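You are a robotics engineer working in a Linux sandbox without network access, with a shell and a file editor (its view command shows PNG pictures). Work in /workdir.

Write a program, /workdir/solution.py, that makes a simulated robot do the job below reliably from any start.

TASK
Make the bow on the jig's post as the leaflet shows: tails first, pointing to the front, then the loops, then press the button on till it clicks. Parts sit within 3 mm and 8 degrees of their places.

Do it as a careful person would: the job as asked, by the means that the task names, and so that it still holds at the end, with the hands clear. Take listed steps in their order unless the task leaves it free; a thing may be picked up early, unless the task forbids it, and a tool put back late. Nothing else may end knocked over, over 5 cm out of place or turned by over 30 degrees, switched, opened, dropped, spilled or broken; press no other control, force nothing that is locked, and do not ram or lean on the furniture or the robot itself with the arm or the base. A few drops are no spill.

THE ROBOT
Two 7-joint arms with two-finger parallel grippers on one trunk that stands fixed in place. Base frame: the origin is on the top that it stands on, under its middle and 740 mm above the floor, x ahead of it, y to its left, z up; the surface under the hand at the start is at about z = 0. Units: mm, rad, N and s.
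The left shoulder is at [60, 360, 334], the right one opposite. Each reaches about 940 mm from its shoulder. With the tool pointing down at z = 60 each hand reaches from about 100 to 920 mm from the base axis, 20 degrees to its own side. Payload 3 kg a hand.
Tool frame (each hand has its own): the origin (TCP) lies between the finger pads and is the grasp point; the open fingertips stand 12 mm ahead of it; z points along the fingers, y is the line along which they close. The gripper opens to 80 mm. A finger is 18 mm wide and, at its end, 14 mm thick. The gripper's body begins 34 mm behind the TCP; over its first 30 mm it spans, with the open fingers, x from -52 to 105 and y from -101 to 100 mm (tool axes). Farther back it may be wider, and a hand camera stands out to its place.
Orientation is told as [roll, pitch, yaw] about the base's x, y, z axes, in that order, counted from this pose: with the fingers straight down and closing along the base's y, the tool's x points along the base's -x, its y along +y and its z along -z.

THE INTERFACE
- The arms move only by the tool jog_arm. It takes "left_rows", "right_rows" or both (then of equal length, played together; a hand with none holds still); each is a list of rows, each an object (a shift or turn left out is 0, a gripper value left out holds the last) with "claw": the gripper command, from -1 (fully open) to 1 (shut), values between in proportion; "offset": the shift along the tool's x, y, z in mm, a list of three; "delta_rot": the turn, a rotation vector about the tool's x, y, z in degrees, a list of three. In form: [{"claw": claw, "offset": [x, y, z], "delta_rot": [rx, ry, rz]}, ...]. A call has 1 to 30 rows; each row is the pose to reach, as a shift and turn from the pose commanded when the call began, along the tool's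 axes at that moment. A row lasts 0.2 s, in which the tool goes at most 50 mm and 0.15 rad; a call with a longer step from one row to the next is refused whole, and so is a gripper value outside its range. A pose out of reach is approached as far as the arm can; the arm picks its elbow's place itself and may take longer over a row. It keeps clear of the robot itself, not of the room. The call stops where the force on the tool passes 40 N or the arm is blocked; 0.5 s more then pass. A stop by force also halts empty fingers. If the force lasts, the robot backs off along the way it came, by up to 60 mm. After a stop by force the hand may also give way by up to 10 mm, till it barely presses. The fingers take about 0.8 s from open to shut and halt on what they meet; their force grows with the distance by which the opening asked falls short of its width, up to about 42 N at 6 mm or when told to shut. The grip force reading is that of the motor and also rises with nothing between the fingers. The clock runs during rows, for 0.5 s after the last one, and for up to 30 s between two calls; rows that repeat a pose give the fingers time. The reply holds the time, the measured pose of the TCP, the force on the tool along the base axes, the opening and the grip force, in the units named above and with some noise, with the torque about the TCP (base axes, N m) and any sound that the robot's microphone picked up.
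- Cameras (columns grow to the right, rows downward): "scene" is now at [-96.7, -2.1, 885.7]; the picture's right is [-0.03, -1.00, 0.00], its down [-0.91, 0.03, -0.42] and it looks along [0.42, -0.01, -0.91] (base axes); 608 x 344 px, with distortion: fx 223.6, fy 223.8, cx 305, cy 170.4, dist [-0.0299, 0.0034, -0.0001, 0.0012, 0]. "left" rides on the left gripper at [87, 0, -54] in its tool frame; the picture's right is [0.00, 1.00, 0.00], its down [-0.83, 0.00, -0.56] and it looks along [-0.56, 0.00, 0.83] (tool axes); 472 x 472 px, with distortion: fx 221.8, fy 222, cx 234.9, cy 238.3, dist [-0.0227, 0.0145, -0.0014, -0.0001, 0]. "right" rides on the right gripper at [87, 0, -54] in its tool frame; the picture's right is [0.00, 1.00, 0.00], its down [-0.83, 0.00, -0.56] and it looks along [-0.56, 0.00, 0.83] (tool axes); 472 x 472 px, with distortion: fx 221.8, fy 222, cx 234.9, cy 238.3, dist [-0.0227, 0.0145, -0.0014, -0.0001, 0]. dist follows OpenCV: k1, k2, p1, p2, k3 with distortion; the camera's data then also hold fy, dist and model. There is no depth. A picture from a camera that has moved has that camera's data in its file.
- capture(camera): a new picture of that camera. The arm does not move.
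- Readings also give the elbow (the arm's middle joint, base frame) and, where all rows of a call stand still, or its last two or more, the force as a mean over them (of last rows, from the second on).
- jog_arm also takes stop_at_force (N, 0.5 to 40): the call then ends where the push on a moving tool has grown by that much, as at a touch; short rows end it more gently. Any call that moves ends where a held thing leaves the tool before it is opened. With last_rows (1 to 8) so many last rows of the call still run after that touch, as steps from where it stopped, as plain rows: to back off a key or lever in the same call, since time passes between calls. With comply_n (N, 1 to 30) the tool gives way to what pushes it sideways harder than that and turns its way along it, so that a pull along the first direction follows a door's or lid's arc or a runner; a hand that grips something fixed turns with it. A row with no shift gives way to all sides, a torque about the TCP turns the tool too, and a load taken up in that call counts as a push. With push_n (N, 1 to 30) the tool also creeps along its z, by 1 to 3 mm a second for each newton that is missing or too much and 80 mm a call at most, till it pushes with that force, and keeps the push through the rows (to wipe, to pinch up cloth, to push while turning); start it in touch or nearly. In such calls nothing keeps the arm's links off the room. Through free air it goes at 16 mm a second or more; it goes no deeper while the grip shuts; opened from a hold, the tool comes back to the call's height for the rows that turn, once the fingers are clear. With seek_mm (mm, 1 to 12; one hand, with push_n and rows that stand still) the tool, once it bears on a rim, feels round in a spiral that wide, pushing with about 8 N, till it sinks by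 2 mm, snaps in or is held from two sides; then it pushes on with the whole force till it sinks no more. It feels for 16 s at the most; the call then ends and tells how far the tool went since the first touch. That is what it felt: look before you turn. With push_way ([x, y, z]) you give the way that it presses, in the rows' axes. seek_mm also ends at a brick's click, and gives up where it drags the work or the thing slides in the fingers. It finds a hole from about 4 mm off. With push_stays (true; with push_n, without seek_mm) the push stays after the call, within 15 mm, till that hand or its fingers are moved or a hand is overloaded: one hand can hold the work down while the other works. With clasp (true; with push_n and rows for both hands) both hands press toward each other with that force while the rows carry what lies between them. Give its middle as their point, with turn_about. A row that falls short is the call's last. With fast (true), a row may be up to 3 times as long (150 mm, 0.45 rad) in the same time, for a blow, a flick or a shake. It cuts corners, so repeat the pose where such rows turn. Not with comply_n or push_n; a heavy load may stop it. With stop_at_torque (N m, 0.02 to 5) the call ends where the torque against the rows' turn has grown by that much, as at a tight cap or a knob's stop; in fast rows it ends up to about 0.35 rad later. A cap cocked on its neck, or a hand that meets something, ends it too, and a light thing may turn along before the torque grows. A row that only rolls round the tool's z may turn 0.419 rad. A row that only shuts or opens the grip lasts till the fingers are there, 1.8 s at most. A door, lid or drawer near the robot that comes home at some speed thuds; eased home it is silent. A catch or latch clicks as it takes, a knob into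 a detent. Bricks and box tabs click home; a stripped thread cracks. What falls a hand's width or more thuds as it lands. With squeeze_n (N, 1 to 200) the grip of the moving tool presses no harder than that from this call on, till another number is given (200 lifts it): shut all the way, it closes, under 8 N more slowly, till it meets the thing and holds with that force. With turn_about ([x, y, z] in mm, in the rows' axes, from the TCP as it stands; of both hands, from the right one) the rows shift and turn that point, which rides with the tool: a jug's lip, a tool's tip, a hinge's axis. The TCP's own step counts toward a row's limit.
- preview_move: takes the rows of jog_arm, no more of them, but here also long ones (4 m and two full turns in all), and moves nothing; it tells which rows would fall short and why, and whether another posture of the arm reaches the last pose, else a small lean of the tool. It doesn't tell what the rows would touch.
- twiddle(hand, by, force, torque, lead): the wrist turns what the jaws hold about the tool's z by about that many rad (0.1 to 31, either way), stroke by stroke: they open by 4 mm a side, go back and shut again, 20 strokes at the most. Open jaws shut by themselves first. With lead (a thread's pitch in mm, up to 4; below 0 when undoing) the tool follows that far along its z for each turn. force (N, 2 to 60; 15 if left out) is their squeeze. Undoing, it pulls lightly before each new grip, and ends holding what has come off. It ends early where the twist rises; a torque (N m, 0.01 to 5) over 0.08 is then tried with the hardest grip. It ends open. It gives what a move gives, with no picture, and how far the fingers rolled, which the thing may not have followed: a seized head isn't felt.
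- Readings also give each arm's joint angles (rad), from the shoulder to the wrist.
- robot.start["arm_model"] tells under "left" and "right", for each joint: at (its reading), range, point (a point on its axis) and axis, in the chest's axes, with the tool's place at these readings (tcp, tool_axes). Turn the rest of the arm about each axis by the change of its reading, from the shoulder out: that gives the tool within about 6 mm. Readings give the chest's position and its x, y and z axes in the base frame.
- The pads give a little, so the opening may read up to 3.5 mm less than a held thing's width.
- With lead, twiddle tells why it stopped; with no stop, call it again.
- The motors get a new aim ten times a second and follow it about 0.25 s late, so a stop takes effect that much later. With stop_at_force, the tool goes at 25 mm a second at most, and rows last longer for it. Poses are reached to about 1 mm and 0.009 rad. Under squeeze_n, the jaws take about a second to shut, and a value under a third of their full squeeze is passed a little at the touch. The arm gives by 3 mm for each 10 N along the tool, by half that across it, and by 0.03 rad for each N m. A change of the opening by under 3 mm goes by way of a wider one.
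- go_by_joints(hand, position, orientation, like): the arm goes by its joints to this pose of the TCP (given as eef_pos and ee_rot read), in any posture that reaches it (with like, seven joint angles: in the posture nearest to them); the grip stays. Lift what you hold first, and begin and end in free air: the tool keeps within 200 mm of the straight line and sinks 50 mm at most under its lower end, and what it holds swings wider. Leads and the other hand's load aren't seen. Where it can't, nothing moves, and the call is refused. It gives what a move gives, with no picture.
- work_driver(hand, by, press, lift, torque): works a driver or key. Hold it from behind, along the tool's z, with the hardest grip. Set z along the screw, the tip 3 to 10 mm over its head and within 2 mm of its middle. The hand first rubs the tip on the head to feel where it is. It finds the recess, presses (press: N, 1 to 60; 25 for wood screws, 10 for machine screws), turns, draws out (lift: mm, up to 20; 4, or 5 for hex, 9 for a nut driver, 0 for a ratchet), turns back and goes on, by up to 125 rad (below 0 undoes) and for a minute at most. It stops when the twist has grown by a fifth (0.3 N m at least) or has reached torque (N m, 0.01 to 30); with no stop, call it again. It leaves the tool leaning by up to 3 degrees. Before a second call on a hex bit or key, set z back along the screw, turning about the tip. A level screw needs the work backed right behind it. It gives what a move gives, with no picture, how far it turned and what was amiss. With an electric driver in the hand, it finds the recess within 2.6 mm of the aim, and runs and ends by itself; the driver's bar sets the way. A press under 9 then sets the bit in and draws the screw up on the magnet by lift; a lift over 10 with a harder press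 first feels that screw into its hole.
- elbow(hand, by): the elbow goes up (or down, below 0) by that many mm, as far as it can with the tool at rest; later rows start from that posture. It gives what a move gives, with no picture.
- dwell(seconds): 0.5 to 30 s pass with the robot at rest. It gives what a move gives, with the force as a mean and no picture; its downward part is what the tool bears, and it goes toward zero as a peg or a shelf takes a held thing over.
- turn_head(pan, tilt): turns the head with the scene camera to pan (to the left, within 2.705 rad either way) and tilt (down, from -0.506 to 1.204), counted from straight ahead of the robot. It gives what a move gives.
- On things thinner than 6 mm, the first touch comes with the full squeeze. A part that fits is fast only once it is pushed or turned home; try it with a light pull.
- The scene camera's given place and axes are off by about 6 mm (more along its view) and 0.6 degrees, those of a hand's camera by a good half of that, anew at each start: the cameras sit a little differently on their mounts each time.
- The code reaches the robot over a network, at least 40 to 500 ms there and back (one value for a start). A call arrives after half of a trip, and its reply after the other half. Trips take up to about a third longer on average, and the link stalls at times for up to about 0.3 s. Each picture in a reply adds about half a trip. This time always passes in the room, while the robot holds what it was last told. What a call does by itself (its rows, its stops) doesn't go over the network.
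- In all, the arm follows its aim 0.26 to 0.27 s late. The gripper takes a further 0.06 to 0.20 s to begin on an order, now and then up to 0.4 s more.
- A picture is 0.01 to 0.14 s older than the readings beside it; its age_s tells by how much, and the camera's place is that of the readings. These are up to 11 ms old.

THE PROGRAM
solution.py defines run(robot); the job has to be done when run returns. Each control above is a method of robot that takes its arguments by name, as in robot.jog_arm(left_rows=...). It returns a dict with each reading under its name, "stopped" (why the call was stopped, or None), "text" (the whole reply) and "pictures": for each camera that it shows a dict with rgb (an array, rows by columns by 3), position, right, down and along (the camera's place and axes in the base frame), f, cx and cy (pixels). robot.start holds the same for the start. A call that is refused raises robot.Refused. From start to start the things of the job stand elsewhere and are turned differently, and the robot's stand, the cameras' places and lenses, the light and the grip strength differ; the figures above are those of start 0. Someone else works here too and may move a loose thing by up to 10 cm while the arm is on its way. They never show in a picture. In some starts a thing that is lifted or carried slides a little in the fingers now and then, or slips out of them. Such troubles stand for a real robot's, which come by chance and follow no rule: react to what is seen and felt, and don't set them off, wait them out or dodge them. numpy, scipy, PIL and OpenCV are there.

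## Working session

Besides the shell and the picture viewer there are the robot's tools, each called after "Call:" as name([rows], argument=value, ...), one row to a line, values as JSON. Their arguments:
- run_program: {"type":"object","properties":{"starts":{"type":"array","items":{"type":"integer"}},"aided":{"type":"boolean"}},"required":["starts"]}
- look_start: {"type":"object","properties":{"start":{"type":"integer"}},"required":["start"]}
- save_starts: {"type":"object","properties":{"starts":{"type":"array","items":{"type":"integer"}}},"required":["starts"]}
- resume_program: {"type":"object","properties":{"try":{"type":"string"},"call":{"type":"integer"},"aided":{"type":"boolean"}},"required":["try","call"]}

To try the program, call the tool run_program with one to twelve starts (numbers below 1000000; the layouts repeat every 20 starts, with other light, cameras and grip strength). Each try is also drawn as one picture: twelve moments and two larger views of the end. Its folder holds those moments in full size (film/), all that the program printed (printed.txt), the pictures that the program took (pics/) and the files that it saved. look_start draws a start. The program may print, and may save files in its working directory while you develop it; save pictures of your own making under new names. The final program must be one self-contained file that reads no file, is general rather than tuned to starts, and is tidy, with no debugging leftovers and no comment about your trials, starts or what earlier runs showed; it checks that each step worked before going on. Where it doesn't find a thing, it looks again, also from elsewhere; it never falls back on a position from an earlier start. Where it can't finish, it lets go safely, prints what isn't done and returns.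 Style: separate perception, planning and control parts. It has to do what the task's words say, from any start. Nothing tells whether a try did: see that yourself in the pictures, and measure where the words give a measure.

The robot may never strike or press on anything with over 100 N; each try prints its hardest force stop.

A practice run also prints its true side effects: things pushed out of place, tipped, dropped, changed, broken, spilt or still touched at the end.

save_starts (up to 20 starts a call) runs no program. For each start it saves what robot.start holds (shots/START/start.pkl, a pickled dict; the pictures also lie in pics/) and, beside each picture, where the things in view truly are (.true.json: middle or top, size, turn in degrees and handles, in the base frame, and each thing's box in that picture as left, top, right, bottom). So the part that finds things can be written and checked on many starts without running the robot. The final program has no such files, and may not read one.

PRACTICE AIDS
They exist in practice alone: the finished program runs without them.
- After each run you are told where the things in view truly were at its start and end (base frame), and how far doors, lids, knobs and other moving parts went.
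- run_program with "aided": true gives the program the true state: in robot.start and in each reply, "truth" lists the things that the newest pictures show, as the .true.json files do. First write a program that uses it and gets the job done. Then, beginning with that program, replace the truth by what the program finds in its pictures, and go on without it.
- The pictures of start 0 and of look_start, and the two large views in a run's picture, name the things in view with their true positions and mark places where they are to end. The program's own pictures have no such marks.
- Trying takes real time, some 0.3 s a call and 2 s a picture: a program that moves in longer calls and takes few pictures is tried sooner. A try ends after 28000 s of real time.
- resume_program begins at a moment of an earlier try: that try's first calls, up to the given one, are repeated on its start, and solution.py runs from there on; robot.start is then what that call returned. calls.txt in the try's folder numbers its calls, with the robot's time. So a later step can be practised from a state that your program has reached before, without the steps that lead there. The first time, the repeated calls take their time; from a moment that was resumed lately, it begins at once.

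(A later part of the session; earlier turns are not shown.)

Call:
run_program(starts=[20,21,22,23,24,25,26,27,28,29], aided=true)

```text
start 20: the program ran to its end; ended at 322 s after 209 calls; force stops 0; side effects: none; picture: runs/020_start20/film.png
truly, at the start (base frame, mm): banded ribbon tails middle [434.0, 306.0, 6.0], turned -113.0 degrees; snowflake ribbon loops middle [196.0, 267.0, 15.0], turned -112.0 degrees; red striped ribbon loops middle [174.0, -207.0, 15.0], turned -62.0 degrees; dotted ribbon loops middle [303.0, -236.0, 15.0], turned -85.0 degrees; small lime ribbon loops middle [467.0, -249.0, 20.0], turned -118.0 degrees; red bow button middle [489.0, -362.0, 17.0], turned -75.0 degrees; bow leaflet middle [643.0, 34.0, 133.0], turned -89.0 degrees; green bow back middle [360.0, 20.0, 51.0], turned -90.0 degrees
truly, at the end (base frame, mm): banded ribbon tails middle [304.0, 20.0, 25.0], turned -89.0 degrees; snowflake ribbon loops middle [359.0, 20.0, 46.0], turned 120.0 degrees; red striped ribbon loops middle [360.0, 21.0, 58.0], turned -120.0 degrees; dotted ribbon loops middle [360.0, 21.0, 70.0], turned 180.0 degrees; small lime ribbon loops middle [359.0, 20.0, 87.0], turned -90.0 degrees; red bow button middle [360.0, 20.0, 96.0], turned -60.0 degrees; green bow back middle [360.0, 20.0, 51.0], turned -90.0 degrees; bow leaflet middle [643.0, 34.0, 133.0], turned -89.0 degrees
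s the last pos
   plan right twist 160 lean 30 anchor [0 0 2] post True goal [360.  20.  43.] 240 cost 28 cpu 0.8
   down: 1.1 above [ 0.3 -0.4  1.1] [1.901, 0.262, -0.705, 3.014, -0.218, 0.391, -0.314]
   shut 21.1 [ 174. -208.    0.] h -62.0 tilt 0 z [0.0, 30.0]
   over 21.1 [361.  21.  98.] h -120.0 tilt 0 z [98.0, 129.0] slid [-1.  -0.8  0.1] [1.684, 0.637, -0.871, 2.007, 0.531, 1.319, -0.215]
   on post: 0.2 above [360.  20.  43.] h -120.0 tilt 0 z [43.0, 74.0]
   released [360.  20.  43.] h -120.0 tilt 0 z [43.0, 73.0]
dotted loops [ 303. -236.    0.] -85.0
   plan right twist 180 lean 25 anchor [0 0 2] post True goal [360.  20.  55.] 180 cost 8 cpu 2.0
   down: 0.2 above [0.  0.3 0.2] [1.651, 0.424, -0.841, 2.904, -0.019, 0.246, -0.833]
   shut 22.3 [ 303. -236.    0.] h -85.0 tilt 0 z [0.0, 30.0]
   over 22.3 [362.  19. 101.] h -180.0 tilt 1 z [101.0, 132.0] slid [-0.9 -0.1  0. ] [1.723, 0.557, -0.958, 2.166, 0.824, 1.187, 0.225]
   on post: 0.7 above [361.  19.  56.] h 180.0 tilt 1 z [55.0, 86.0]
   released [360.  19.  55.] h 180.0 tilt 1 z [54.0, 86.0]
lime loops [ 467. -249.    0.] -118.0
   plan right twist 180 lean 25 anchor [0 0 2] post True goal [360.   20.   67.3] 270 cost 3 cpu 3.3
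   down: 0.5 above [-0.9 -1.   0.5] [1.319, 0.73, -0.843, 2.372, 0.468, 0.695, -0.993]
   shut 22.5 [ 467. -249.    0.] h -118.0 tilt 1 z [0.0, 40.0]
   over 22.5 [362.  19.  98.] h -90.0 tilt 1 z [98.0, 139.0] slid [-0.2  0.4  0.4] [1.881, 0.565, -0.92, 2.176, 0.23, 0.995, -0.773]
   on post: 9.8 above [359.  21.  77.] h -90.0 tilt 0 z [77.0, 117.0]
   comply: 0.1 above [360.  20.  68.] h -90.0 tilt 1 z [68.0, 108.0]
   released [359.  20.  67.] h -90.0 tilt 0 z [67.0, 107.0]
button [ 489. -362.    0.] -75.0
   plan right twist 0 lean 15 anchor [ 0  0 11] post True goal [360.   20.   79.5] 90 cost 1 cpu 0.3
   down: 0.8 above [-0.6  0.5  0.8] [0.934, 0.564, -0.728, 2.524, 0.414, 0.339, -1.447]
   shut 23.7 [ 488. -362.    0.] h -75.0 tilt 0 z [0.0, 33.0]
   over 23.7 [362.   19.  103.5] h -60.0 tilt 0 z [103.0, 136.0] slid [-0.1 -0.2 -0.6] [1.871, 0.414, -0.922, 2.292, 0.246, 0.826, -0.805]
   on post: 1.3 above [359.   21.   80.5] h -60.0 tilt 0 z [81.0, 114.0]
       ['heard: snap']
   press 6.800000000000011 [360.   21.   79.5] h -60.0 tilt 1 z [80.0, 113.0]
   released [360.   20.   79.5] h -60.0 tilt 0 z [80.0, 113.0]
DONE [('tail', 1.0, 0.0), ('snow', 0.0, 0.0), ('stri', 0.0, 0.0), ('dott', 0.0, 0.0), ('lime', 0.0, 0.0), ('butt', -150.0, 0.0)] calls 209

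start 21: the program ran to its end; ended at 327 s after 218 calls; force stops 0; side effects: none; picture: runs/020_start21/film.png
truly, at the start (base frame, mm): banded ribbon tails middle [438.0, 588.0, 6.0], turned -87.0 degrees; red striped ribbon loops middle [224.0, 1.0, 15.0], turned -85.0 degrees; dotted ribbon loops middle [308.0, -12.0, 15.0], turned -86.0 degrees; small lime ribbon loops middle [532.0, 68.0, 20.0], turned -108.0 degrees; red bow button middle [533.0, -45.0, 17.0], turned -52.0 degrees; bow leaflet middle [643.0, 426.0, 133.0], turned -89.0 degrees; green bow back middle [360.0, 320.0, 51.0], turned -90.0 degrees
truly, at the end (base frame, mm): banded ribbon tails middle [305.0, 321.0, 25.0], turned -92.0 degrees; snowflake ribbon loops middle [360.0, 320.0, 46.0], turned -62.0 degrees; red striped ribbon loops middle [360.0, 320.0, 58.0], turned 60.0 degrees; dotted ribbon loops middle [360.0, 320.0, 70.0], turned 0.0 degrees; small lime ribbon loops middle [360.0, 320.0, 87.0], turned -90.0 degrees; red bow button middle [360.0, 320.0, 96.0], turned -68.0 degrees; green bow back middle [360.0, 320.0, 51.0], turned -90.0 degrees; bow leaflet middle [643.0, 426.0, 133.0], turned -89.0 degrees
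 0 z [0.0, 30.0]
striped loops [224.   2.   0.] -85.0
   plan right twist 180 lean 18 anchor [0 0 2] post True goal [360. 320.  43.] 60 cost 14 cpu 1.6
   down: -0.5 above [ 0.5 -1.1 -0.5] [0.909, 0.419, 0.225, 2.484, -0.469, 0.576, -0.093]
   shut 22.3 [224.   2.   0.] h -85.0 tilt 0 z [0.0, 30.0]
   over 22.3 [361. 321.  99.] h 60.0 tilt 0 z [99.0, 129.0] slid [-0.  -0.2 -0. ] [0.632, 0.885, 0.621, 1.587, -0.86, 0.602, -2.524]
   on post: 34.2 above [360. 322.  77.] h 60.0 tilt 0 z [77.0, 107.0]
   comply: 0.1 above [360. 319.  43.] h 60.0 tilt 0 z [43.0, 73.0]
   released [360. 320.  43.] h 59.0 tilt 1 z [42.0, 73.0]
dotted loops [308. -12.   0.] -86.0
   plan right twist 180 lean 25 anchor [0 0 2] post True goal [360. 320.  55.] 0 cost 13 cpu 2.3
   down: -0.5 above [ 0.   0.8 -0.5] [0.806, 0.492, 0.192, 2.321, -0.506, 0.764, -0.199]
   shut 22.4 [308. -12.   0.] h -86.0 tilt 1 z [0.0, 30.0]
   over 22.4 [359. 319. 102.] h 0.0 tilt 0 z [102.0, 132.0] slid [-0.4  0.  -0.8] [0.962, 0.838, 0.346, 1.456, -0.88, 0.904, -1.386]
   on post: 0.8 above [360. 320.  56.] h 0.0 tilt 1 z [56.0, 87.0]
   released [360. 320.  55.] h 0.0 tilt 1 z [54.0, 86.0]
lime loops [532.  68.   0.] -108.0
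   plan right twist 180 lean -12 anchor [0 0 2] post True goal [360.  320.   67.3] 270 cost 23 cpu 2.0
   down: -0.2 above [-0.6 -0.3 -0.2] [0.459, 0.757, 0.25, 1.957, -0.171, 0.281, -0.469]
   shut 22.3 [531.  68.   0.] h -108.0 tilt 0 z [0.0, 40.0]
   over 22.3 [359. 323.  99.] h -90.0 tilt 1 z [99.0, 139.0] slid [ 0.  -0.9 -0.2] [0.866, 0.819, 0.342, 1.527, -0.253, 0.651, -0.298]
   on post: 0.1 above [361. 319.  68.] h -90.0 tilt 1 z [68.0, 107.0]
   released [360. 319.  67.] h -90.0 tilt 0 z [67.0, 107.0]
button [533. -45.   0.] -52.0
   plan right twist 0 lean -15 anchor [ 0  0 11] post True goal [360.  320.   79.5] 90 cost 12 cpu 0.5
   down: -0.0 above [-0.2  0.3 -0. ] [-0.009, 0.693, 0.515, 2.152, -0.183, 0.34, -1.267]
   shut 23.6 [533. -45.   0.] h -52.0 tilt 0 z [0.0, 33.0]
   over 23.6 [362.  320.   99.5] h -68.0 tilt 0 z [99.0, 133.0] slid [ 1.1 -0.  -0.4] [0.834, 0.791, 0.361, 1.574, -0.236, 0.592, -0.321]
   on post: 1.4 above [361.  320.   80.5] h -68.0 tilt 0 z [81.0, 114.0]
       ['heard: snap']
   press 6.5 [360.  320.   79.5] h -68.0 tilt 0 z [79.0, 113.0]
   released [360.  320.   79.5] h -68.0 tilt 0 z [80.0, 113.0]
DONE [('tail', -2.0, 0.0), ('snow', -2.0, 0.0), ('stri', 0.0, 0.0), ('dott', 0.0, 0.0), ('lime', 0.0, 0.0), ('butt', -158.0, 0.0)] calls 218

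start 22: the program ran to its end; ended at 276 s after 173 calls; force stops 0; side effects: none; picture: runs/020_start22/film.png
truly, at the start (base frame, mm): banded ribbon tails middle [535.0, 641.0, 6.0], turned -132.0 degrees; red striped ribbon loops middle [159.0, 114.0, 15.0], turned -55.0 degrees; dotted ribbon loops middle [324.0, -4.0, 15.0], turned -82.0 degrees; small lime ribbon loops middle [454.0, 50.0, 20.0], turned -109.0 degrees; red bow button middle [585.0, -38.0, 17.0], turned -26.0 degrees; bow leaflet middle [620.0, 236.0, 133.0], turned -91.0 degrees; green bow back middle [360.0, 320.0, 51.0], turned -90.0 degrees
truly, at the end (base frame, mm): banded ribbon tails middle [305.0, 320.0, 25.0], turned -90.0 degrees; snowflake ribbon loops middle [360.0, 320.0, 46.0], turned 116.0 degrees; red striped ribbon loops middle [361.0, 320.0, 58.0], turned 60.0 degrees; dotted ribbon loops middle [360.0, 320.0, 70.0], turned 0.0 degrees; small lime ribbon loops middle [360.0, 320.0, 87.0], turned -90.0 degrees; red bow button middle [360.0, 320.0, 96.0], turned -27.0 degrees; green bow back middle [360.0, 320.0, 51.0], turned -90.0 degrees; bow leaflet middle [626.0, 238.0, 133.0], turned -93.0 degrees
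21: the arm would meet the other arm; short by 11.0 mm and 1.868 rad; another posture of the arm reaches the last pose)
   plan left twist 0 lean 25 anchor [0 0 2] post True goal [360. 320.  43.] 60 cost 29 cpu 1.7
   down: -0.1 above [ 2.1  0.4 -0.1] [0.483, 0.319, 0.546, 2.801, -0.257, 0.518, 0.335]
   shut 22.1 [161. 115.   0.] h -54.0 tilt 0 z [0.0, 30.0]
   over 22.4 [362. 317. 104.] h 59.0 tilt 0 z [104.0, 134.0] slid [ 0.1 -0.8  0.1] [-0.164, -0.124, 0.176, 2.847, 0.604, 0.749, 0.515]
   on post: 0.3 above [360. 320.  43.] h 60.0 tilt 0 z [43.0, 73.0]
   released [360. 320.  43.] h 60.0 tilt 1 z [42.0, 74.0]
dotted loops [324.  -4.   0.] -82.0
   plan right twist 180 lean 25 anchor [0 0 2] post True goal [360. 320.  55.] 0 cost 13 cpu 2.2
   down: -0.9 above [-0.4 -0.6 -0.9] [1.105, 0.503, -0.094, 2.299, -0.351, 0.717, -0.391]
   shut 22.2 [323.  -5.   0.] h -82.0 tilt 0 z [0.0, 30.0]
   over 22.2 [356. 321. 101.] h 0.0 tilt 0 z [101.0, 131.0] slid [-0.2 -0.3 -0.2] [1.138, 0.81, 0.115, 1.47, -0.7, 0.826, -1.461]
   on post: -0.1 above [360. 320.  55.] h 0.0 tilt 0 z [55.0, 85.0]
   released [359. 320.  55.] h 0.0 tilt 0 z [54.0, 86.0]
lime loops [454.  50.   0.] -109.0
   plan left twist 0 lean 25 anchor [0 0 2] post True goal [360.  320.   67.3] 270 cost 29 cpu 2.1
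   down: -1.1 above [-0.1  1.5 -1.1] [0.403, 0.602, 0.335, 2.155, -0.881, 0.81, -0.452]
   shut 22.2 [453.  51.   0.] h -109.0 tilt 1 z [0.0, 40.0]
   over 22.2 [364. 318. 101.] h -89.0 tilt 1 z [101.0, 141.0] slid [-0.7  0.3  0.4] [0.059, -0.143, 0.208, 2.897, -0.707, 0.63, -0.675]
   on post: 1.1 above [359. 320.  68.] h -89.0 tilt 1 z [68.0, 108.0]
   released [359. 320.  67.] h -90.0 tilt 0 z [67.0, 106.0]
button [585. -38.   0.] -26.0
   plan right twist 0 lean -15 anchor [ 0  0 11] post True goal [360.  320.   79.5] 90 cost 11 cpu 0.6
   down: 0.7 above [ 0.1 -1.1  0.7] [0.445, 0.679, 0.098, 1.997, 0.473, 0.375, -1.482]
   shut 24.1 [585. -38.   0.] h -27.0 tilt 0 z [0.0, 33.0]
   over 24.2 [360.  319.   97.5] h -26.0 tilt 0 z [98.0, 131.0] slid [ 0.3 -0.4  0.1] [1.136, 0.742, 0.01, 1.599, 0.188, 0.571, -0.578]
   on post: 1.2 above [361.  320.   80.5] h -27.0 tilt 0 z [81.0, 114.0]
       ['heard: snap']
   press 6.599999999999994 [361.  321.   79.5] h -27.0 tilt 1 z [79.0, 113.0]
   released [360.  320.   79.5] h -27.0 tilt 0 z [80.0, 113.0]
DONE [('tail', 0.0, 0.0), ('snow', -4.0, 0.0), ('stri', 0.0, 0.0), ('dott', 0.0, 0.0), ('lime', 0.0, 0.0), ('butt', -117.0, 0.0)] calls 173

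start 23: the program crashed; ended at 0 s after 0 calls; force stops 0; side effects: none; picture: runs/020_start23/film.png
truly, at the start (base frame, mm): banded ribbon tails middle [354.0, 328.0, 6.0], turned -88.0 degrees; snowflake ribbon loops middle [200.0, 334.0, 15.0], turned -109.0 degrees; red striped ribbon loops middle [147.0, -199.0, 15.0], turned -67.0 degrees; dotted ribbon loops middle [280.0, -248.0, 15.0], turned -104.0 degrees; small lime ribbon loops middle [402.0, -194.0, 20.0], turned -81.0 degrees; red bow button middle [373.0, -309.0, 17.0], turned 132.0 degrees; bow leaflet middle [583.0, 96.0, 133.0], turned -89.0 degrees
truly, at the end (base frame, mm): banded ribbon tails middle [354.0, 328.0, 6.0], turned -88.0 degrees; snowflake ribbon loops middle [200.0, 334.0, 15.0], turned -109.0 degrees; red striped ribbon loops middle [147.0, -199.0, 15.0], turned -67.0 degrees; dotted ribbon loops middle [280.0, -248.0, 15.0], turned -104.0 degrees; small lime ribbon loops middle [402.0, -194.0, 20.0], turned -81.0 degrees; red bow button middle [373.0, -309.0, 17.0], turned 132.0 degrees; bow leaflet middle [583.0, 96.0, 133.0], turned -89.0 degrees
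Traceback (most recent call last):
  File "solution.py", line 879, in run
    job.survey()
    ~~~~~~~~~~^^
  File "solution.py", line 796, in survey
    p = at_height(T['green bow back']['centre'], 0)
                  ~^^^^^^^^^^^^^^^^^^
KeyError: 'green bow back'

start 24: the program ran to its end; ended at 289 s after 185 calls; force stops 0; side effects: none; picture: runs/020_start24/film.png
truly, at the start (base frame, mm): banded ribbon tails middle [480.0, 415.0, 6.0], turned -97.0 degrees; snowflake ribbon loops middle [252.0, 423.0, 15.0], turned 89.0 degrees; red striped ribbon loops middle [154.0, -74.0, 15.0], turned -111.0 degrees; dotted ribbon loops middle [346.0, -196.0, 15.0], turned -94.0 degrees; small lime ribbon loops middle [443.0, -132.0, 20.0], turned -79.0 degrees; red bow button middle [463.0, -243.0, 17.0], turned -106.0 degrees; bow leaflet middle [602.0, 74.0, 133.0], turned -87.0 degrees; green bow back middle [360.0, 120.0, 51.0], turned -90.0 degrees
truly, at the end (base frame, mm): banded ribbon tails middle [305.0, 119.0, 25.0], turned -90.0 degrees; snowflake ribbon loops middle [360.0, 119.0, 46.0], turned -61.0 degrees; red striped ribbon loops middle [360.0, 119.0, 58.0], turned -115.0 degrees; dotted ribbon loops middle [360.0, 119.0, 70.0], turned 180.0 degrees; small lime ribbon loops middle [360.0, 119.0, 87.0], turned -90.0 degrees; red bow button middle [360.0, 120.0, 96.0], turned -10.0 degrees; green bow back middle [360.0, 120.0, 51.0], turned -90.0 degrees; bow leaflet middle [615.0, 63.0, 133.0], turned -90.0 degrees
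id [-0.1  0.1 -0.6] [0.597, 0.548, 0.36, 1.894, 0.129, 1.049, 0.668]
   on post: 0.1 above [359. 119.  55.] h 180.0 tilt 0 z [55.0, 85.0]
   released [359. 119.  55.] h 180.0 tilt 1 z [54.0, 86.0]
lime loops [ 443. -132.    0.] -79.0
   plan right twist 190 lean 25 anchor [0 0 2] post True goal [360.  120.   67.3] 270 cost 7 cpu 2.5
   down: 0.5 above [0.3 0.5 0.5] [0.412, 0.473, 0.187, 2.37, -0.96, 0.641, -0.48]
   shut 21.7 [ 443. -132.    0.] h -79.0 tilt 1 z [0.0, 40.0]
   over 21.7 [359. 123. 100.] h -90.0 tilt 1 z [100.0, 141.0] slid [ 0.2 -0.5  0.2] [0.707, 0.59, 0.433, 1.833, -0.529, 1.197, -0.337]
   on post: 0.5 above [361. 118.  68.] h -90.0 tilt 0 z [68.0, 108.0]
   released [360. 119.  67.] h -90.0 tilt 0 z [67.0, 107.0]
button [ 463. -243.    0.] -106.0
   plan right twist 0 lean 15 anchor [ 0  0 11] post True goal [360.  120.   79.5] 90 cost 1 cpu 0.4
   down: -0.5 above [-0.5 -0.5 -0.5] [0.185, 0.386, 0.087, 2.513, -0.752, 0.422, -0.59]
   shut 23.9 [ 463. -243.    0.] h -106.0 tilt 0 z [0.0, 33.0]
      STOP stopped in row 11 (right hand): the held thing left the tool; the commanded pose is now the measured one
   go failed on the way right [360.3 114.3 129.5] [90. 15.] wanted [359. 120. 124.  90.  15.] [0.607, 0.485, 0.461, 1.976, -0.41, 1.004, -0.255]
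        time_s: 239.1
    elbow -> [0.874, 0.443, 0.175, 1.986, -0.255, 0.965, -0.358]
   over 0.1 [399. -25.   0.] h -100.0 tilt 0 z [0.0, 33.0] slid [114.2 -38.7 133.8] [0.876, 0.457, 0.178, 1.976, -0.255, 0.955, -0.353]
   LOST
    [399. -25.   0.] h -100.0 tilt 0 z [0.0, 33.0]
button [399. -25.   0.] -100.0
   plan right twist 0 lean 0 anchor [ 0  0 11] post True goal [360.  120.   79.5] 90 cost 6 cpu 0.6
   MOVED
button [459. -46.   0.] -101.0
   plan right twist 0 lean 15 anchor [ 0  0 11] post True goal [360.  120.   79.5] 90 cost 6 cpu 0.5
   down: -1.0 above [-0.  0. -1.] [0.672, 0.546, -0.031, 2.173, 0.29, 0.654, 0.391]
   shut 24.2 [459. -46.   0.] h -101.0 tilt 0 z [0.0, 33.0]
   over 24.2 [359.  119.   97.5] h -10.0 tilt 0 z [98.0, 131.0] slid [0.1 0.2 0. ] [0.892, 0.468, 0.162, 1.969, -0.253, 0.96, -0.354]
   on post: 1.3 above [360.  119.   80.5] h -10.0 tilt 0 z [81.0, 114.0]
       ['heard: snap']
   press 6.799999999999997 [360.  119.   79.5] h -10.0 tilt 0 z [80.0, 113.0]
   released [360.  120.   79.5] h -10.0 tilt 0 z [80.0, 113.0]
DONE [('tail', 0.0, 0.0), ('snow', -1.0, 0.0), ('stri', 5.0, 0.0), ('dott', 0.0, 0.0), ('lime', 0.0, 0.0), ('butt', -100.0, 0.0)] calls 185

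start 25: the program ran to its end; ended at 208 s after 162 calls; force stops 0; side effects: none; picture: runs/020_start25/film.png
truly, at the start (base frame, mm): banded ribbon tails middle [466.0, 407.0, 6.0], turned -80.0 degrees; snowflake ribbon loops middle [232.0, 345.0, 15.0], turned 64.0 degrees; red striped ribbon loops middle [220.0, -193.0, 15.0], turned 59.0 degrees; dotted ribbon loops middle [368.0, -145.0, 15.0], turned -112.0 degrees; small lime ribbon loops middle [489.0, -141.0, 20.0], turned -118.0 degrees; red bow button middle [537.0, -265.0, 17.0], turned -139.0 degrees; bow leaflet middle [651.0, 85.0, 133.0], turned -91.0 degrees; green bow back middle [360.0, 120.0, 51.0], turned -90.0 degrees
truly, at the end (base frame, mm): banded ribbon tails middle [304.0, 120.0, 25.0], turned -90.0 degrees; snowflake ribbon loops middle [360.0, 120.0, 46.0], turned -58.0 degrees; red striped ribbon loops middle [360.0, 120.0, 58.0], turned 67.0 degrees; dotted ribbon loops middle [360.0, 120.0, 70.0], turned -176.0 degrees; small lime ribbon loops middle [359.0, 120.0, 87.0], turned -93.0 degrees; red bow button middle [360.0, 120.0, 96.0], turned -139.0 degrees; green bow back middle [360.0, 120.0, 51.0], turned -90.0 degrees; bow leaflet middle [651.0, 85.0, 133.0], turned -91.0 degrees
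, 0.892, -2.239, 2.52, 0.677, 1.346, -0.581] -> [2.215, 0.583, -2.693, 2.564, 0.269, 1.134, -0.229]
   plan right twist 0 lean 25 anchor [0 0 2] post True goal [360. 120.  43.] 60 cost 3 cpu 1.4
   down: 0.1 above [-0.5 -0.3  0.1] [0.396, 0.243, 0.342, 2.89, -0.424, 0.485, 0.138]
   shut 22.0 [ 220. -193.    0.] h 59.0 tilt 0 z [0.0, 30.0]
   over 22.2 [362. 120.  98.] h 67.0 tilt 0 z [98.0, 128.0] slid [-0.2  0.3  0.1] [0.614, 0.646, 0.459, 1.754, -0.283, 1.262, 0.157]
   on post: 0.1 above [360. 120.  43.] h 67.0 tilt 0 z [43.0, 73.0]
   released [360. 120.  43.] h 67.0 tilt 1 z [43.0, 73.0]
dotted loops [ 368. -145.    0.] -112.0
   plan right twist 180 lean 25 anchor [0 0 2] post True goal [360. 120.  55.] 180 cost 6 cpu 2.2
   down: 0.1 above [1.  2.1 0.1] [0.347, 0.429, 0.288, 2.466, -0.534, 0.726, -0.072]
   shut 22.4 [ 368. -145.    0.] h -112.0 tilt 0 z [0.0, 30.0]
   over 22.4 [359. 120. 101.] h -180.0 tilt 0 z [101.0, 132.0] slid [-0.5 -0.2  0.2] [0.504, 0.541, 0.442, 1.948, 0.152, 0.97, 0.826]
   on post: -0.1 above [361. 121.  55.] h -177.0 tilt 0 z [55.0, 85.0]
   released [360. 119.  55.] h -177.0 tilt 0 z [54.0, 86.0]
lime loops [ 489. -141.    0.] -118.0
   plan right twist 180 lean 10 anchor [0 0 2] post True goal [360.  120.   67.3] 270 cost 10 cpu 3.3
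   down: -1.3 above [-1.3 -0.7 -1.3] [0.213, 0.525, 0.236, 2.299, -0.464, 0.517, -0.232]
   shut 22.4 [ 488. -140.    0.] h -118.0 tilt 1 z [0.0, 40.0]
   over 22.4 [361. 124. 102.] h -94.0 tilt 1 z [101.0, 142.0] slid [ 0.8 -0.8 -0.2] [0.538, 0.508, 0.515, 2.016, -0.436, 0.873, -0.239]
   on post: 0.7 above [359. 120.  68.] h -94.0 tilt 1 z [68.0, 108.0]
   released [359. 119.  67.] h -93.0 tilt 0 z [67.0, 106.0]
button [ 537. -265.    0.] -139.0
   plan right twist 0 lean 15 anchor [ 0  0 11] post True goal [360.  120.   79.5] 90 cost 1 cpu 0.3
   down: -1.5 above [-0.2  1.4 -1.5] [0.035, 0.496, 0.168, 2.307, -0.738, 0.513, -0.71]
   shut 24.0 [ 537. -265.    0.] h -139.0 tilt 0 z [0.0, 33.0]
   over 24.0 [358.  121.   98.5] h -138.0 tilt 0 z [98.0, 132.0] slid [-0.8  0.3 -0.1] [0.555, 0.531, 0.527, 1.951, -0.456, 1.012, -0.222]
   on post: 1.3 above [359.  121.   80.5] h -139.0 tilt 0 z [81.0, 114.0]
       ['heard: snap']
   press 7.0 [360.  121.   79.5] h -139.0 tilt 0 z [80.0, 113.0]
   released [360.  120.   79.5] h -139.0 tilt 0 z [80.0, 113.0]
DONE [('tail', 0.0, 0.0), ('snow', 2.0, 0.0), ('stri', 7.0, 0.0), ('dott', 4.0, 0.0), ('lime', -3.0, 0.0), ('butt', 131.0, 0.0)] calls 162

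start 26: the program ran to its end; ended at 182 s after 126 calls; force stops 0; side effects: none; picture: runs/020_start26/film.png
truly, at the start (base frame, mm): banded ribbon tails middle [414.0, 426.0, 6.0], turned 120.0 degrees; snowflake ribbon loops middle [226.0, 459.0, 15.0], turned -75.0 degrees; red striped ribbon loops middle [120.0, -117.0, 15.0], turned -107.0 degrees; dotted ribbon loops middle [306.0, -190.0, 15.0], turned -105.0 degrees; small lime ribbon loops middle [404.0, -124.0, 20.0], turned 99.0 degrees; red bow button middle [515.0, -162.0, 17.0], turned -84.0 degrees; bow leaflet middle [601.0, 90.0, 133.0], turned -89.0 degrees; green bow back middle [310.0, 120.0, 51.0], turned -90.0 degrees
truly, at the end (base frame, mm): banded ribbon tails middle [304.0, 297.0, 16.0], turned -142.0 degrees; snowflake ribbon loops middle [226.0, 459.0, 15.0], turned -75.0 degrees; red striped ribbon loops middle [120.0, -117.0, 15.0], turned -107.0 degrees; dotted ribbon loops middle [306.0, -190.0, 15.0], turned -105.0 degrees; small lime ribbon loops middle [404.0, -124.0, 20.0], turned 99.0 degrees; red bow button middle [515.0, -162.0, 17.0], turned -84.0 degrees; green bow back middle [310.0, 120.0, 51.0], turned -90.0 degrees; bow leaflet middle [601.0, 90.0, 133.0], turned -89.0 degrees
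 0.005]
   shut 22.0 [366.  399.9   0. ] h 209.0 tilt 0 z [0.0, 12.0]
   over 22.0 [368. 399.  55.] h 270.0 tilt 0 z [55.0, 68.0] slid [0.6 0.2 0.8] [-0.112, 0.143, -0.258, 2.749, 1.004, 0.84, 0.305]
   put down 1.1000000000000014
   released [365. 398.   0.] h 270.0 tilt 0 z [0.0, 12.0]
tails [365. 398.   0.] 270.0
   plan left twist 10 lean 40 anchor [0 0 2] post True goal [310. 120.  19.] 0 cost 11 cpu 0.4
   down: -2.0 above [-0.   0.3 -2. ] [0.25, 0.347, -0.134, 2.7, -1.143, 0.689, -0.169]
   shut 22.0 [365. 398.   0.] h -89.0 tilt 0 z [0.0, 13.0]
      STOP stopped in row 12 (left hand): the held thing left the tool; the commanded pose is now the measured one
   go failed on the way left [323.  175.5 116. ] [-10.  40.] wanted [313. 121. 115.   9.  40.] [0.354, 0.15, 0.147, 2.519, 0.208, 1.15, 0.187]
        time_s: 96.4
    elbow -> [0.354, 0.15, 0.147, 2.519, 0.204, 1.148, 0.188]
   over 0.0 [339.1 255.   10. ] h -61.0 tilt 9 z [0.0, 32.0] slid [-96.3 128.   40.7] [0.374, 0.148, 0.182, 2.525, 0.463, 1.08, 0.367]
   LOST
   go failed on the way left [402.9 257.8 244.4] [-0. 20.] wanted [404. 255. 250.  -0.  20.] [0.223, -0.255, 0.026, 2.546, 0.099, 1.189, 0.192]
        time_s: 102.8
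    elbow -> [0.222, -0.253, 0.024, 2.546, 0.099, 1.19, 0.192]
    [339.1 255.   10. ] h -61.0 tilt 9 z [0.0, 32.0]
tails [339. 255.  10.] -61.0
   plan left twist 152 lean 25 anchor [-82.  43.   2.] post False goal [339.1 295.    0. ] -121 cost 68 cpu 2.0
   down: 0.2 above [-0.2  0.7  0.2] [0.082, 0.206, -0.07, 2.852, 1.435, 0.454, 0.185]
   shut 0.2 [337.5 255.   10. ] h -57.0 tilt 8 z [-2.0, 34.0]
tails [338. 256.  10.] -54.0
   plan left twist 152 lean 35 anchor [-82.  43.   2.] post False goal [337.9 295.7   0. ] -114 cost 71 cpu 2.5
   down: 1.6 above [-0.5  1.6  1.6] [0.023, 0.208, -0.159, 2.875, 1.506, 0.646, 0.093]
   shut 0.1 [337.9 255.7  10. ] h -54.0 tilt 9 z [0.0, 32.0]
tails [338. 256.  10.] -54.0
   plan left twist 152 lean 35 anchor [-82.  43.   2.] post False goal [337.9 295.7   0. ] -114 cost 71 cpu 2.2
   down: -1.2 above [-0.9  1.5 -1.2] [0.026, 0.22, -0.154, 2.871, 1.517, 0.639, 0.089]
   shut 0.0 [337.9 254.7  11. ] h -54.0 tilt 8 z [-3.0, 36.0]
tails [339. 255.  10.] -54.0
   plan left twist 152 lean 35 anchor [-82.  43.   2.] post False goal [338.9 294.7   0. ] -114 cost 71 cpu 2.3
   down: -1.4 above [-1.6 -0.7 -1.4] [0.031, 0.222, -0.15, 2.868, 1.504, 0.642, 0.101]
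   shut 0.0 [339.7 253.3  11. ] h -53.0 tilt 8 z [-3.0, 36.0]
GAVE UP attempts

start 27: the program ran to its end; ended at 51 s after 52 calls; force stops 0; side effects: bow tails is still touched; picture: runs/020_start27/film.png
truly, at the start (base frame, mm): banded ribbon tails middle [435.0, 380.0, 6.0], turned -90.0 degrees; snowflake ribbon loops middle [243.0, 405.0, 15.0], turned -87.0 degrees; red striped ribbon loops middle [135.0, -134.0, 15.0], turned 92.0 degrees; dotted ribbon loops middle [267.0, -193.0, 15.0], turned -102.0 degrees; small lime ribbon loops middle [516.0, -157.0, 20.0], turned -23.0 degrees; red bow button middle [456.0, -240.0, 17.0], turned -83.0 degrees; bow leaflet middle [616.0, 150.0, 133.0], turned -89.0 degrees; green bow back middle [360.0, 120.0, 51.0], turned -90.0 degrees
truly, at the end (base frame, mm): banded ribbon tails middle [435.0, 380.0, 60.0], turned -90.0 degrees; snowflake ribbon loops middle [243.0, 405.0, 15.0], turned -87.0 degrees; red striped ribbon loops middle [135.0, -134.0, 15.0], turned 92.0 degrees; dotted ribbon loops middle [267.0, -193.0, 15.0], turned -102.0 degrees; small lime ribbon loops middle [516.0, -157.0, 20.0], turned -23.0 degrees; red bow button middle [456.0, -240.0, 17.0], turned -83.0 degrees; bow leaflet middle [616.0, 150.0, 133.0], turned -89.0 degrees; green bow back middle [360.0, 120.0, 51.0], turned -90.0 degrees
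t the shoulder); short by 1.0 mm and 1.152 rad; another posture of the arm reaches the
      preview:  12: joint 5, 7 at its end (1 is at the shoulder); short by 2.0 mm and 1.274 rad; another posture of the arm reaches the
      preview:  12: joint 5, 7 at its end (1 is at the shoulder); short by 1.0 mm and 0.925 rad; another posture of the arm reaches the
   go failed no path left [490.3 379.7  72.3] [170.  30.] wanted [ 490.  419.   73. -160.   30.] [0.159, 0.281, -0.12, 2.477, 2.545, 0.164, 0.499]
    elbow -> [0.159, 0.281, -0.12, 2.477, 2.545, 0.164, 0.499]
      preview:  12: joint 5 at its end (1 is at the shoulder); short by 1.0 mm and 2.985 rad; another posture of the arm reaches the la
      preview:  12: joint 5, 7 at its end (1 is at the shoulder); short by 1.0 mm and 1.326 rad; another posture of the arm reaches the
      preview:  12: joint 5, 7 at its end (1 is at the shoulder); short by 1.0 mm and 1.152 rad; another posture of the arm reaches the
      preview:  12: joint 5, 7 at its end (1 is at the shoulder); short by 2.0 mm and 1.274 rad; another posture of the arm reaches the
      preview:  12: joint 5, 7 at its end (1 is at the shoulder); short by 1.0 mm and 0.925 rad; another posture of the arm reaches the
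   go failed no path left [490.4 379.7  72.3] [170.  30.] wanted [ 490.  419.   73. -160.   30.] [0.159, 0.281, -0.12, 2.477, 2.545, 0.164, 0.499]
    elbow -> [0.159, 0.281, -0.12, 2.477, 2.545, 0.164, 0.499]
      preview:  12: joint 5 at its end (1 is at the shoulder); short by 1.0 mm and 2.985 rad; another posture of the arm reaches the la
      preview:  12: joint 5, 7 at its end (1 is at the shoulder); short by 1.0 mm and 1.326 rad; another posture of the arm reaches the
      preview:  12: joint 5, 7 at its end (1 is at the shoulder); short by 1.0 mm and 1.152 rad; another posture of the arm reaches the
      preview:  12: joint 5, 7 at its end (1 is at the shoulder); short by 2.0 mm and 1.274 rad; another posture of the arm reaches the
      preview:  12: joint 5, 7 at its end (1 is at the shoulder); short by 1.0 mm and 0.925 rad; another posture of the arm reaches the
   go failed no path left [490.3 379.7  72.3] [170.  30.] wanted [ 490.  419.   73. -160.   30.] [0.159, 0.281, -0.12, 2.477, 2.545, 0.164, 0.499]
    elbow -> [0.159, 0.281, -0.12, 2.477, 2.545, 0.164, 0.499]
   over 22.1 [491. 380.  54.] h 0.0 tilt 0 z [54.0, 67.0] slid [-0.5 -0.1  0. ] [0.159, 0.281, -0.12, 2.477, 2.545, 0.164, 0.499]
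GAVE UP carry failed

start 28: the program ran to its end; ended at 341 s after 240 calls; force stops 0; side effects: none; picture: runs/020_start28/film.png
truly, at the start (base frame, mm): banded ribbon tails middle [451.0, 266.0, 6.0], turned -112.0 degrees; snowflake ribbon loops middle [257.0, 307.0, 15.0], turned 98.0 degrees; red striped ribbon loops middle [217.0, -300.0, 15.0], turned -69.0 degrees; dotted ribbon loops middle [354.0, -309.0, 15.0], turned -88.0 degrees; small lime ribbon loops middle [433.0, -291.0, 20.0], turned -81.0 degrees; red bow button middle [513.0, -283.0, 17.0], turned -28.0 degrees; bow leaflet middle [660.0, -50.0, 133.0], turned -90.0 degrees; green bow back middle [360.0, -30.0, 51.0], turned -90.0 degrees
truly, at the end (base frame, mm): banded ribbon tails middle [305.0, -27.0, 25.0], turned -93.0 degrees; snowflake ribbon loops middle [359.0, -30.0, 46.0], turned 120.0 degrees; red striped ribbon loops middle [360.0, -31.0, 58.0], turned -121.0 degrees; dotted ribbon loops middle [359.0, -30.0, 70.0], turned -180.0 degrees; small lime ribbon loops middle [359.0, -31.0, 87.0], turned -84.0 degrees; red bow button middle [360.0, -30.0, 96.0], turned 17.0 degrees; green bow back middle [360.0, -30.0, 51.0], turned -90.0 degrees; bow leaflet middle [660.0, -50.0, 133.0], turned -90.0 degrees
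167. -118.    0.] h -103.0 tilt 0 z [0.0, 30.0]
striped loops [ 167. -118.    0.] -103.0
   plan right twist 180 lean 25 anchor [0 0 2] post True goal [360. -30.  43.] 240 cost 3 cpu 1.2
   down: 0.0 above [0.2 0.2 0. ] [0.442, 0.339, 0.602, 2.779, -0.588, 0.592, 0.288]
   shut 22.5 [ 167. -118.    0.] h -103.0 tilt 0 z [0.0, 30.0]
   over 22.5 [360. -28.  99.] h -120.0 tilt 0 z [99.0, 129.0] slid [-0.4 -0.1 -0.4] [0.248, 0.36, 0.616, 2.248, -0.316, 1.058, 0.051]
   on post: 0.7 above [361. -30.  44.] h -121.0 tilt 0 z [43.0, 74.0]
   released [360. -30.  43.] h -121.0 tilt 1 z [43.0, 73.0]
dotted loops [ 354. -309.    0.] -88.0
   plan right twist 180 lean 30 anchor [0 0 2] post True goal [360. -30.  55.] 180 cost 11 cpu 2.3
   down: -0.7 above [-0.5 -0.2 -0.7] [-0.052, 0.309, 0.312, 2.745, -1.25, 0.642, -0.138]
   shut 22.4 [ 354. -309.    0.] h -88.0 tilt 0 z [0.0, 30.0]
   over 22.4 [359. -30. 100.] h -180.0 tilt 0 z [99.0, 130.0] slid [ 0.3 -0.2 -0.3] [0.155, 0.335, 0.564, 2.297, 0.195, 0.97, 0.579]
   on post: 0.3 above [359. -30.  55.] h 180.0 tilt 0 z [55.0, 85.0]
   released [359. -30.  55.] h 180.0 tilt 1 z [54.0, 86.0]
lime loops [ 433. -291.    0.] -81.0
   plan right twist 180 lean 30 anchor [0 0 2] post True goal [360.  -30.   67.3] 270 cost 5 cpu 2.2
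   down: -0.2 above [-0.1 -0.1 -0.2] [-0.01, 0.398, 0.278, 2.552, -1.227, 0.675, -0.314]
   shut 22.3 [ 433. -291.    0.] h -81.0 tilt 1 z [0.0, 40.0]
   over 22.2 [360. -30. 102.] h -85.0 tilt 0 z [102.0, 142.0] slid [ 1.  -0.1  0.5] [0.291, 0.374, 0.656, 2.239, -0.567, 1.143, -0.223]
   on post: -0.2 above [360. -31.  67.] h -85.0 tilt 0 z [67.0, 107.0]
   released [359. -31.  67.] h -84.0 tilt 0 z [67.0, 107.0]
button [ 513. -283.    0.] -28.0
   plan right twist 0 lean 15 anchor [ 0  0 11] post True goal [360.  -30.   79.5] 90 cost 3 cpu 0.6
   down: -0.1 above [ 0.2 -0.2 -0.1] [-0.122, 0.483, 0.284, 2.327, -0.508, 0.621, -0.178]
   shut 24.1 [ 513. -283.    0.] h -28.0 tilt 0 z [0.0, 33.0]
   over 24.1 [360.  -30.   99.5] h 17.0 tilt 0 z [100.0, 133.0] slid [0.4 0.6 0.1] [0.176, 0.222, 0.684, 2.424, -0.438, 0.791, -0.361]
   on post: 0.9 above [360.  -31.   80.5] h 17.0 tilt 1 z [81.0, 114.0]
       ['heard: snap']
   press 6.8999999999999915 [360.  -30.   79.5] h 17.0 tilt 0 z [80.0, 113.0]
   released [360.  -30.   79.5] h 17.0 tilt 0 z [80.0, 113.0]
DONE [('tail', -3.0, 0.0), ('snow', 0.0, 0.0), ('stri', -1.0, 0.0), ('dott', 0.0, 0.0), ('lime', 6.0, 0.0), ('butt', -73.0, 0.0)] calls 240

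start 29: the program ran to its end; ended at 240 s after 171 calls; force stops 0; side effects: none; picture: runs/020_start29/film.png
truly, at the start (base frame, mm): banded ribbon tails middle [444.0, 309.0, 6.0], turned -87.0 degrees; snowflake ribbon loops middle [256.0, 319.0, 15.0], turned -111.0 degrees; red striped ribbon loops middle [256.0, -233.0, 15.0], turned -106.0 degrees; dotted ribbon loops middle [374.0, -307.0, 15.0], turned -91.0 degrees; small lime ribbon loops middle [457.0, -231.0, 20.0], turned -110.0 degrees; red bow button middle [546.0, -275.0, 17.0], turned -9.0 degrees; bow leaflet middle [634.0, -16.0, 133.0], turned -88.0 degrees; green bow back middle [360.0, 20.0, 51.0], turned -90.0 degrees
truly, at the end (base frame, mm): banded ribbon tails middle [304.0, 19.0, 25.0], turned -89.0 degrees; snowflake ribbon loops middle [359.0, 20.0, 46.0], turned 122.0 degrees; red striped ribbon loops middle [360.0, 20.0, 58.0], turned -123.0 degrees; dotted ribbon loops middle [360.0, 21.0, 70.0], turned 2.0 degrees; small lime ribbon loops middle [360.0, 20.0, 87.0], turned -88.0 degrees; red bow button middle [360.0, 20.0, 96.0], turned 64.0 degrees; green bow back middle [360.0, 20.0, 51.0], turned -90.0 degrees; bow leaflet middle [634.0, -16.0, 133.0], turned -88.0 degrees
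  elbow [1.953, 0.873, -2.272, 2.524, 0.651, 1.33, -0.553] -> [2.648, 0.564, -2.834, 2.567, 0.182, 1.121, -0.148]
   plan right twist 180 lean 25 anchor [0 0 2] post True goal [360.  20.  43.] 240 cost 3 cpu 1.3
   down: -0.9 above [-0.1  0.2 -0.9] [0.269, 0.243, 0.291, 2.887, -0.806, 0.501, 0.073]
   shut 22.4 [ 256. -233.    0.] h -106.0 tilt 0 z [0.0, 30.0]
   over 22.2 [362.  20. 100.] h -125.0 tilt 0 z [99.0, 130.0] slid [-0.2 -0.4  0.2] [0.442, 0.422, 0.489, 2.114, -0.271, 1.094, 0.07]
   on post: 0.7 above [360.  20.  43.] h -124.0 tilt 0 z [43.0, 73.0]
   released [360.  20.  43.] h -125.0 tilt 1 z [42.0, 74.0]
dotted loops [ 374. -307.    0.] -91.0
   plan right twist 160 lean 25 anchor [0 0 2] post True goal [360.  20.  55.] 0 cost 15 cpu 2.0
   down: 0.7 above [-0.6  0.4  0.7] [0.096, 0.309, 0.12, 2.695, -0.82, 0.552, -0.199]
   shut 21.2 [ 373. -308.    0.] h -93.0 tilt 0 z [0.0, 30.0]
   over 21.2 [359.  18. 102.] h 0.0 tilt 0 z [101.0, 132.0] slid [ 0.3  0.8 -0.2] [0.428, 0.232, 0.522, 2.449, -1.045, 0.611, -0.983]
   on post: 0.2 above [361.  21.  55.] h 1.0 tilt 0 z [55.0, 85.0]
   released [360.  21.  55.] h 1.0 tilt 0 z [55.0, 85.0]
lime loops [ 457. -231.    0.] -110.0
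   plan right twist 170 lean 25 anchor [0 0 2] post True goal [360.   20.   67.3] 270 cost 8 cpu 2.5
   down: -0.3 above [ 0.1  0.4 -0.3] [0.178, 0.471, 0.185, 2.363, -0.539, 0.737, -0.201]
   shut 21.7 [ 457. -230.    0.] h -110.0 tilt 0 z [0.0, 40.0]
   over 21.7 [360.  19. 103.] h -90.0 tilt 0 z [103.0, 143.0] slid [ 0.6 -0.4 -0.1] [0.482, 0.398, 0.485, 2.142, -0.394, 1.089, -0.148]
   on post: -0.3 above [360.  20.  67.] h -90.0 tilt 0 z [67.0, 107.0]
   released [360.  20.  67.] h -88.0 tilt 0 z [67.0, 107.0]
button [ 546. -275.    0.] -9.0
   plan right twist 0 lean 0 anchor [ 0  0 11] post True goal [360.   20.   79.5] 90 cost 9 cpu 0.4
   down: 1.0 above [ 1.1 -0.5  1. ] [0.054, 0.483, 0.094, 2.374, -0.15, 0.29, 0.021]
   shut 24.1 [ 546. -276.    0.] h -9.0 tilt 0 z [1.0, 34.0]
   over 24.1 [361.   21.   97.5] h 64.0 tilt 0 z [98.0, 131.0] slid [-1.   0.6  1.2] [0.325, 0.234, 0.55, 2.442, -0.253, 0.513, -0.485]
   on post: 2.3 above [360.   21.   80.5] h 64.0 tilt 0 z [81.0, 114.0]
       ['heard: snap']
   press 7.0 [360.   21.   79.5] h 64.0 tilt 0 z [80.0, 113.0]
   released [360.   20.   79.5] h 64.0 tilt 0 z [80.0, 113.0]
DONE [('tail', 1.0, 0.0), ('snow', 2.0, 0.0), ('stri', -3.0, 0.0), ('dott', 2.0, 0.0), ('lime', 2.0, 0.0), ('butt', -26.0, 0.0)] calls 171
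```

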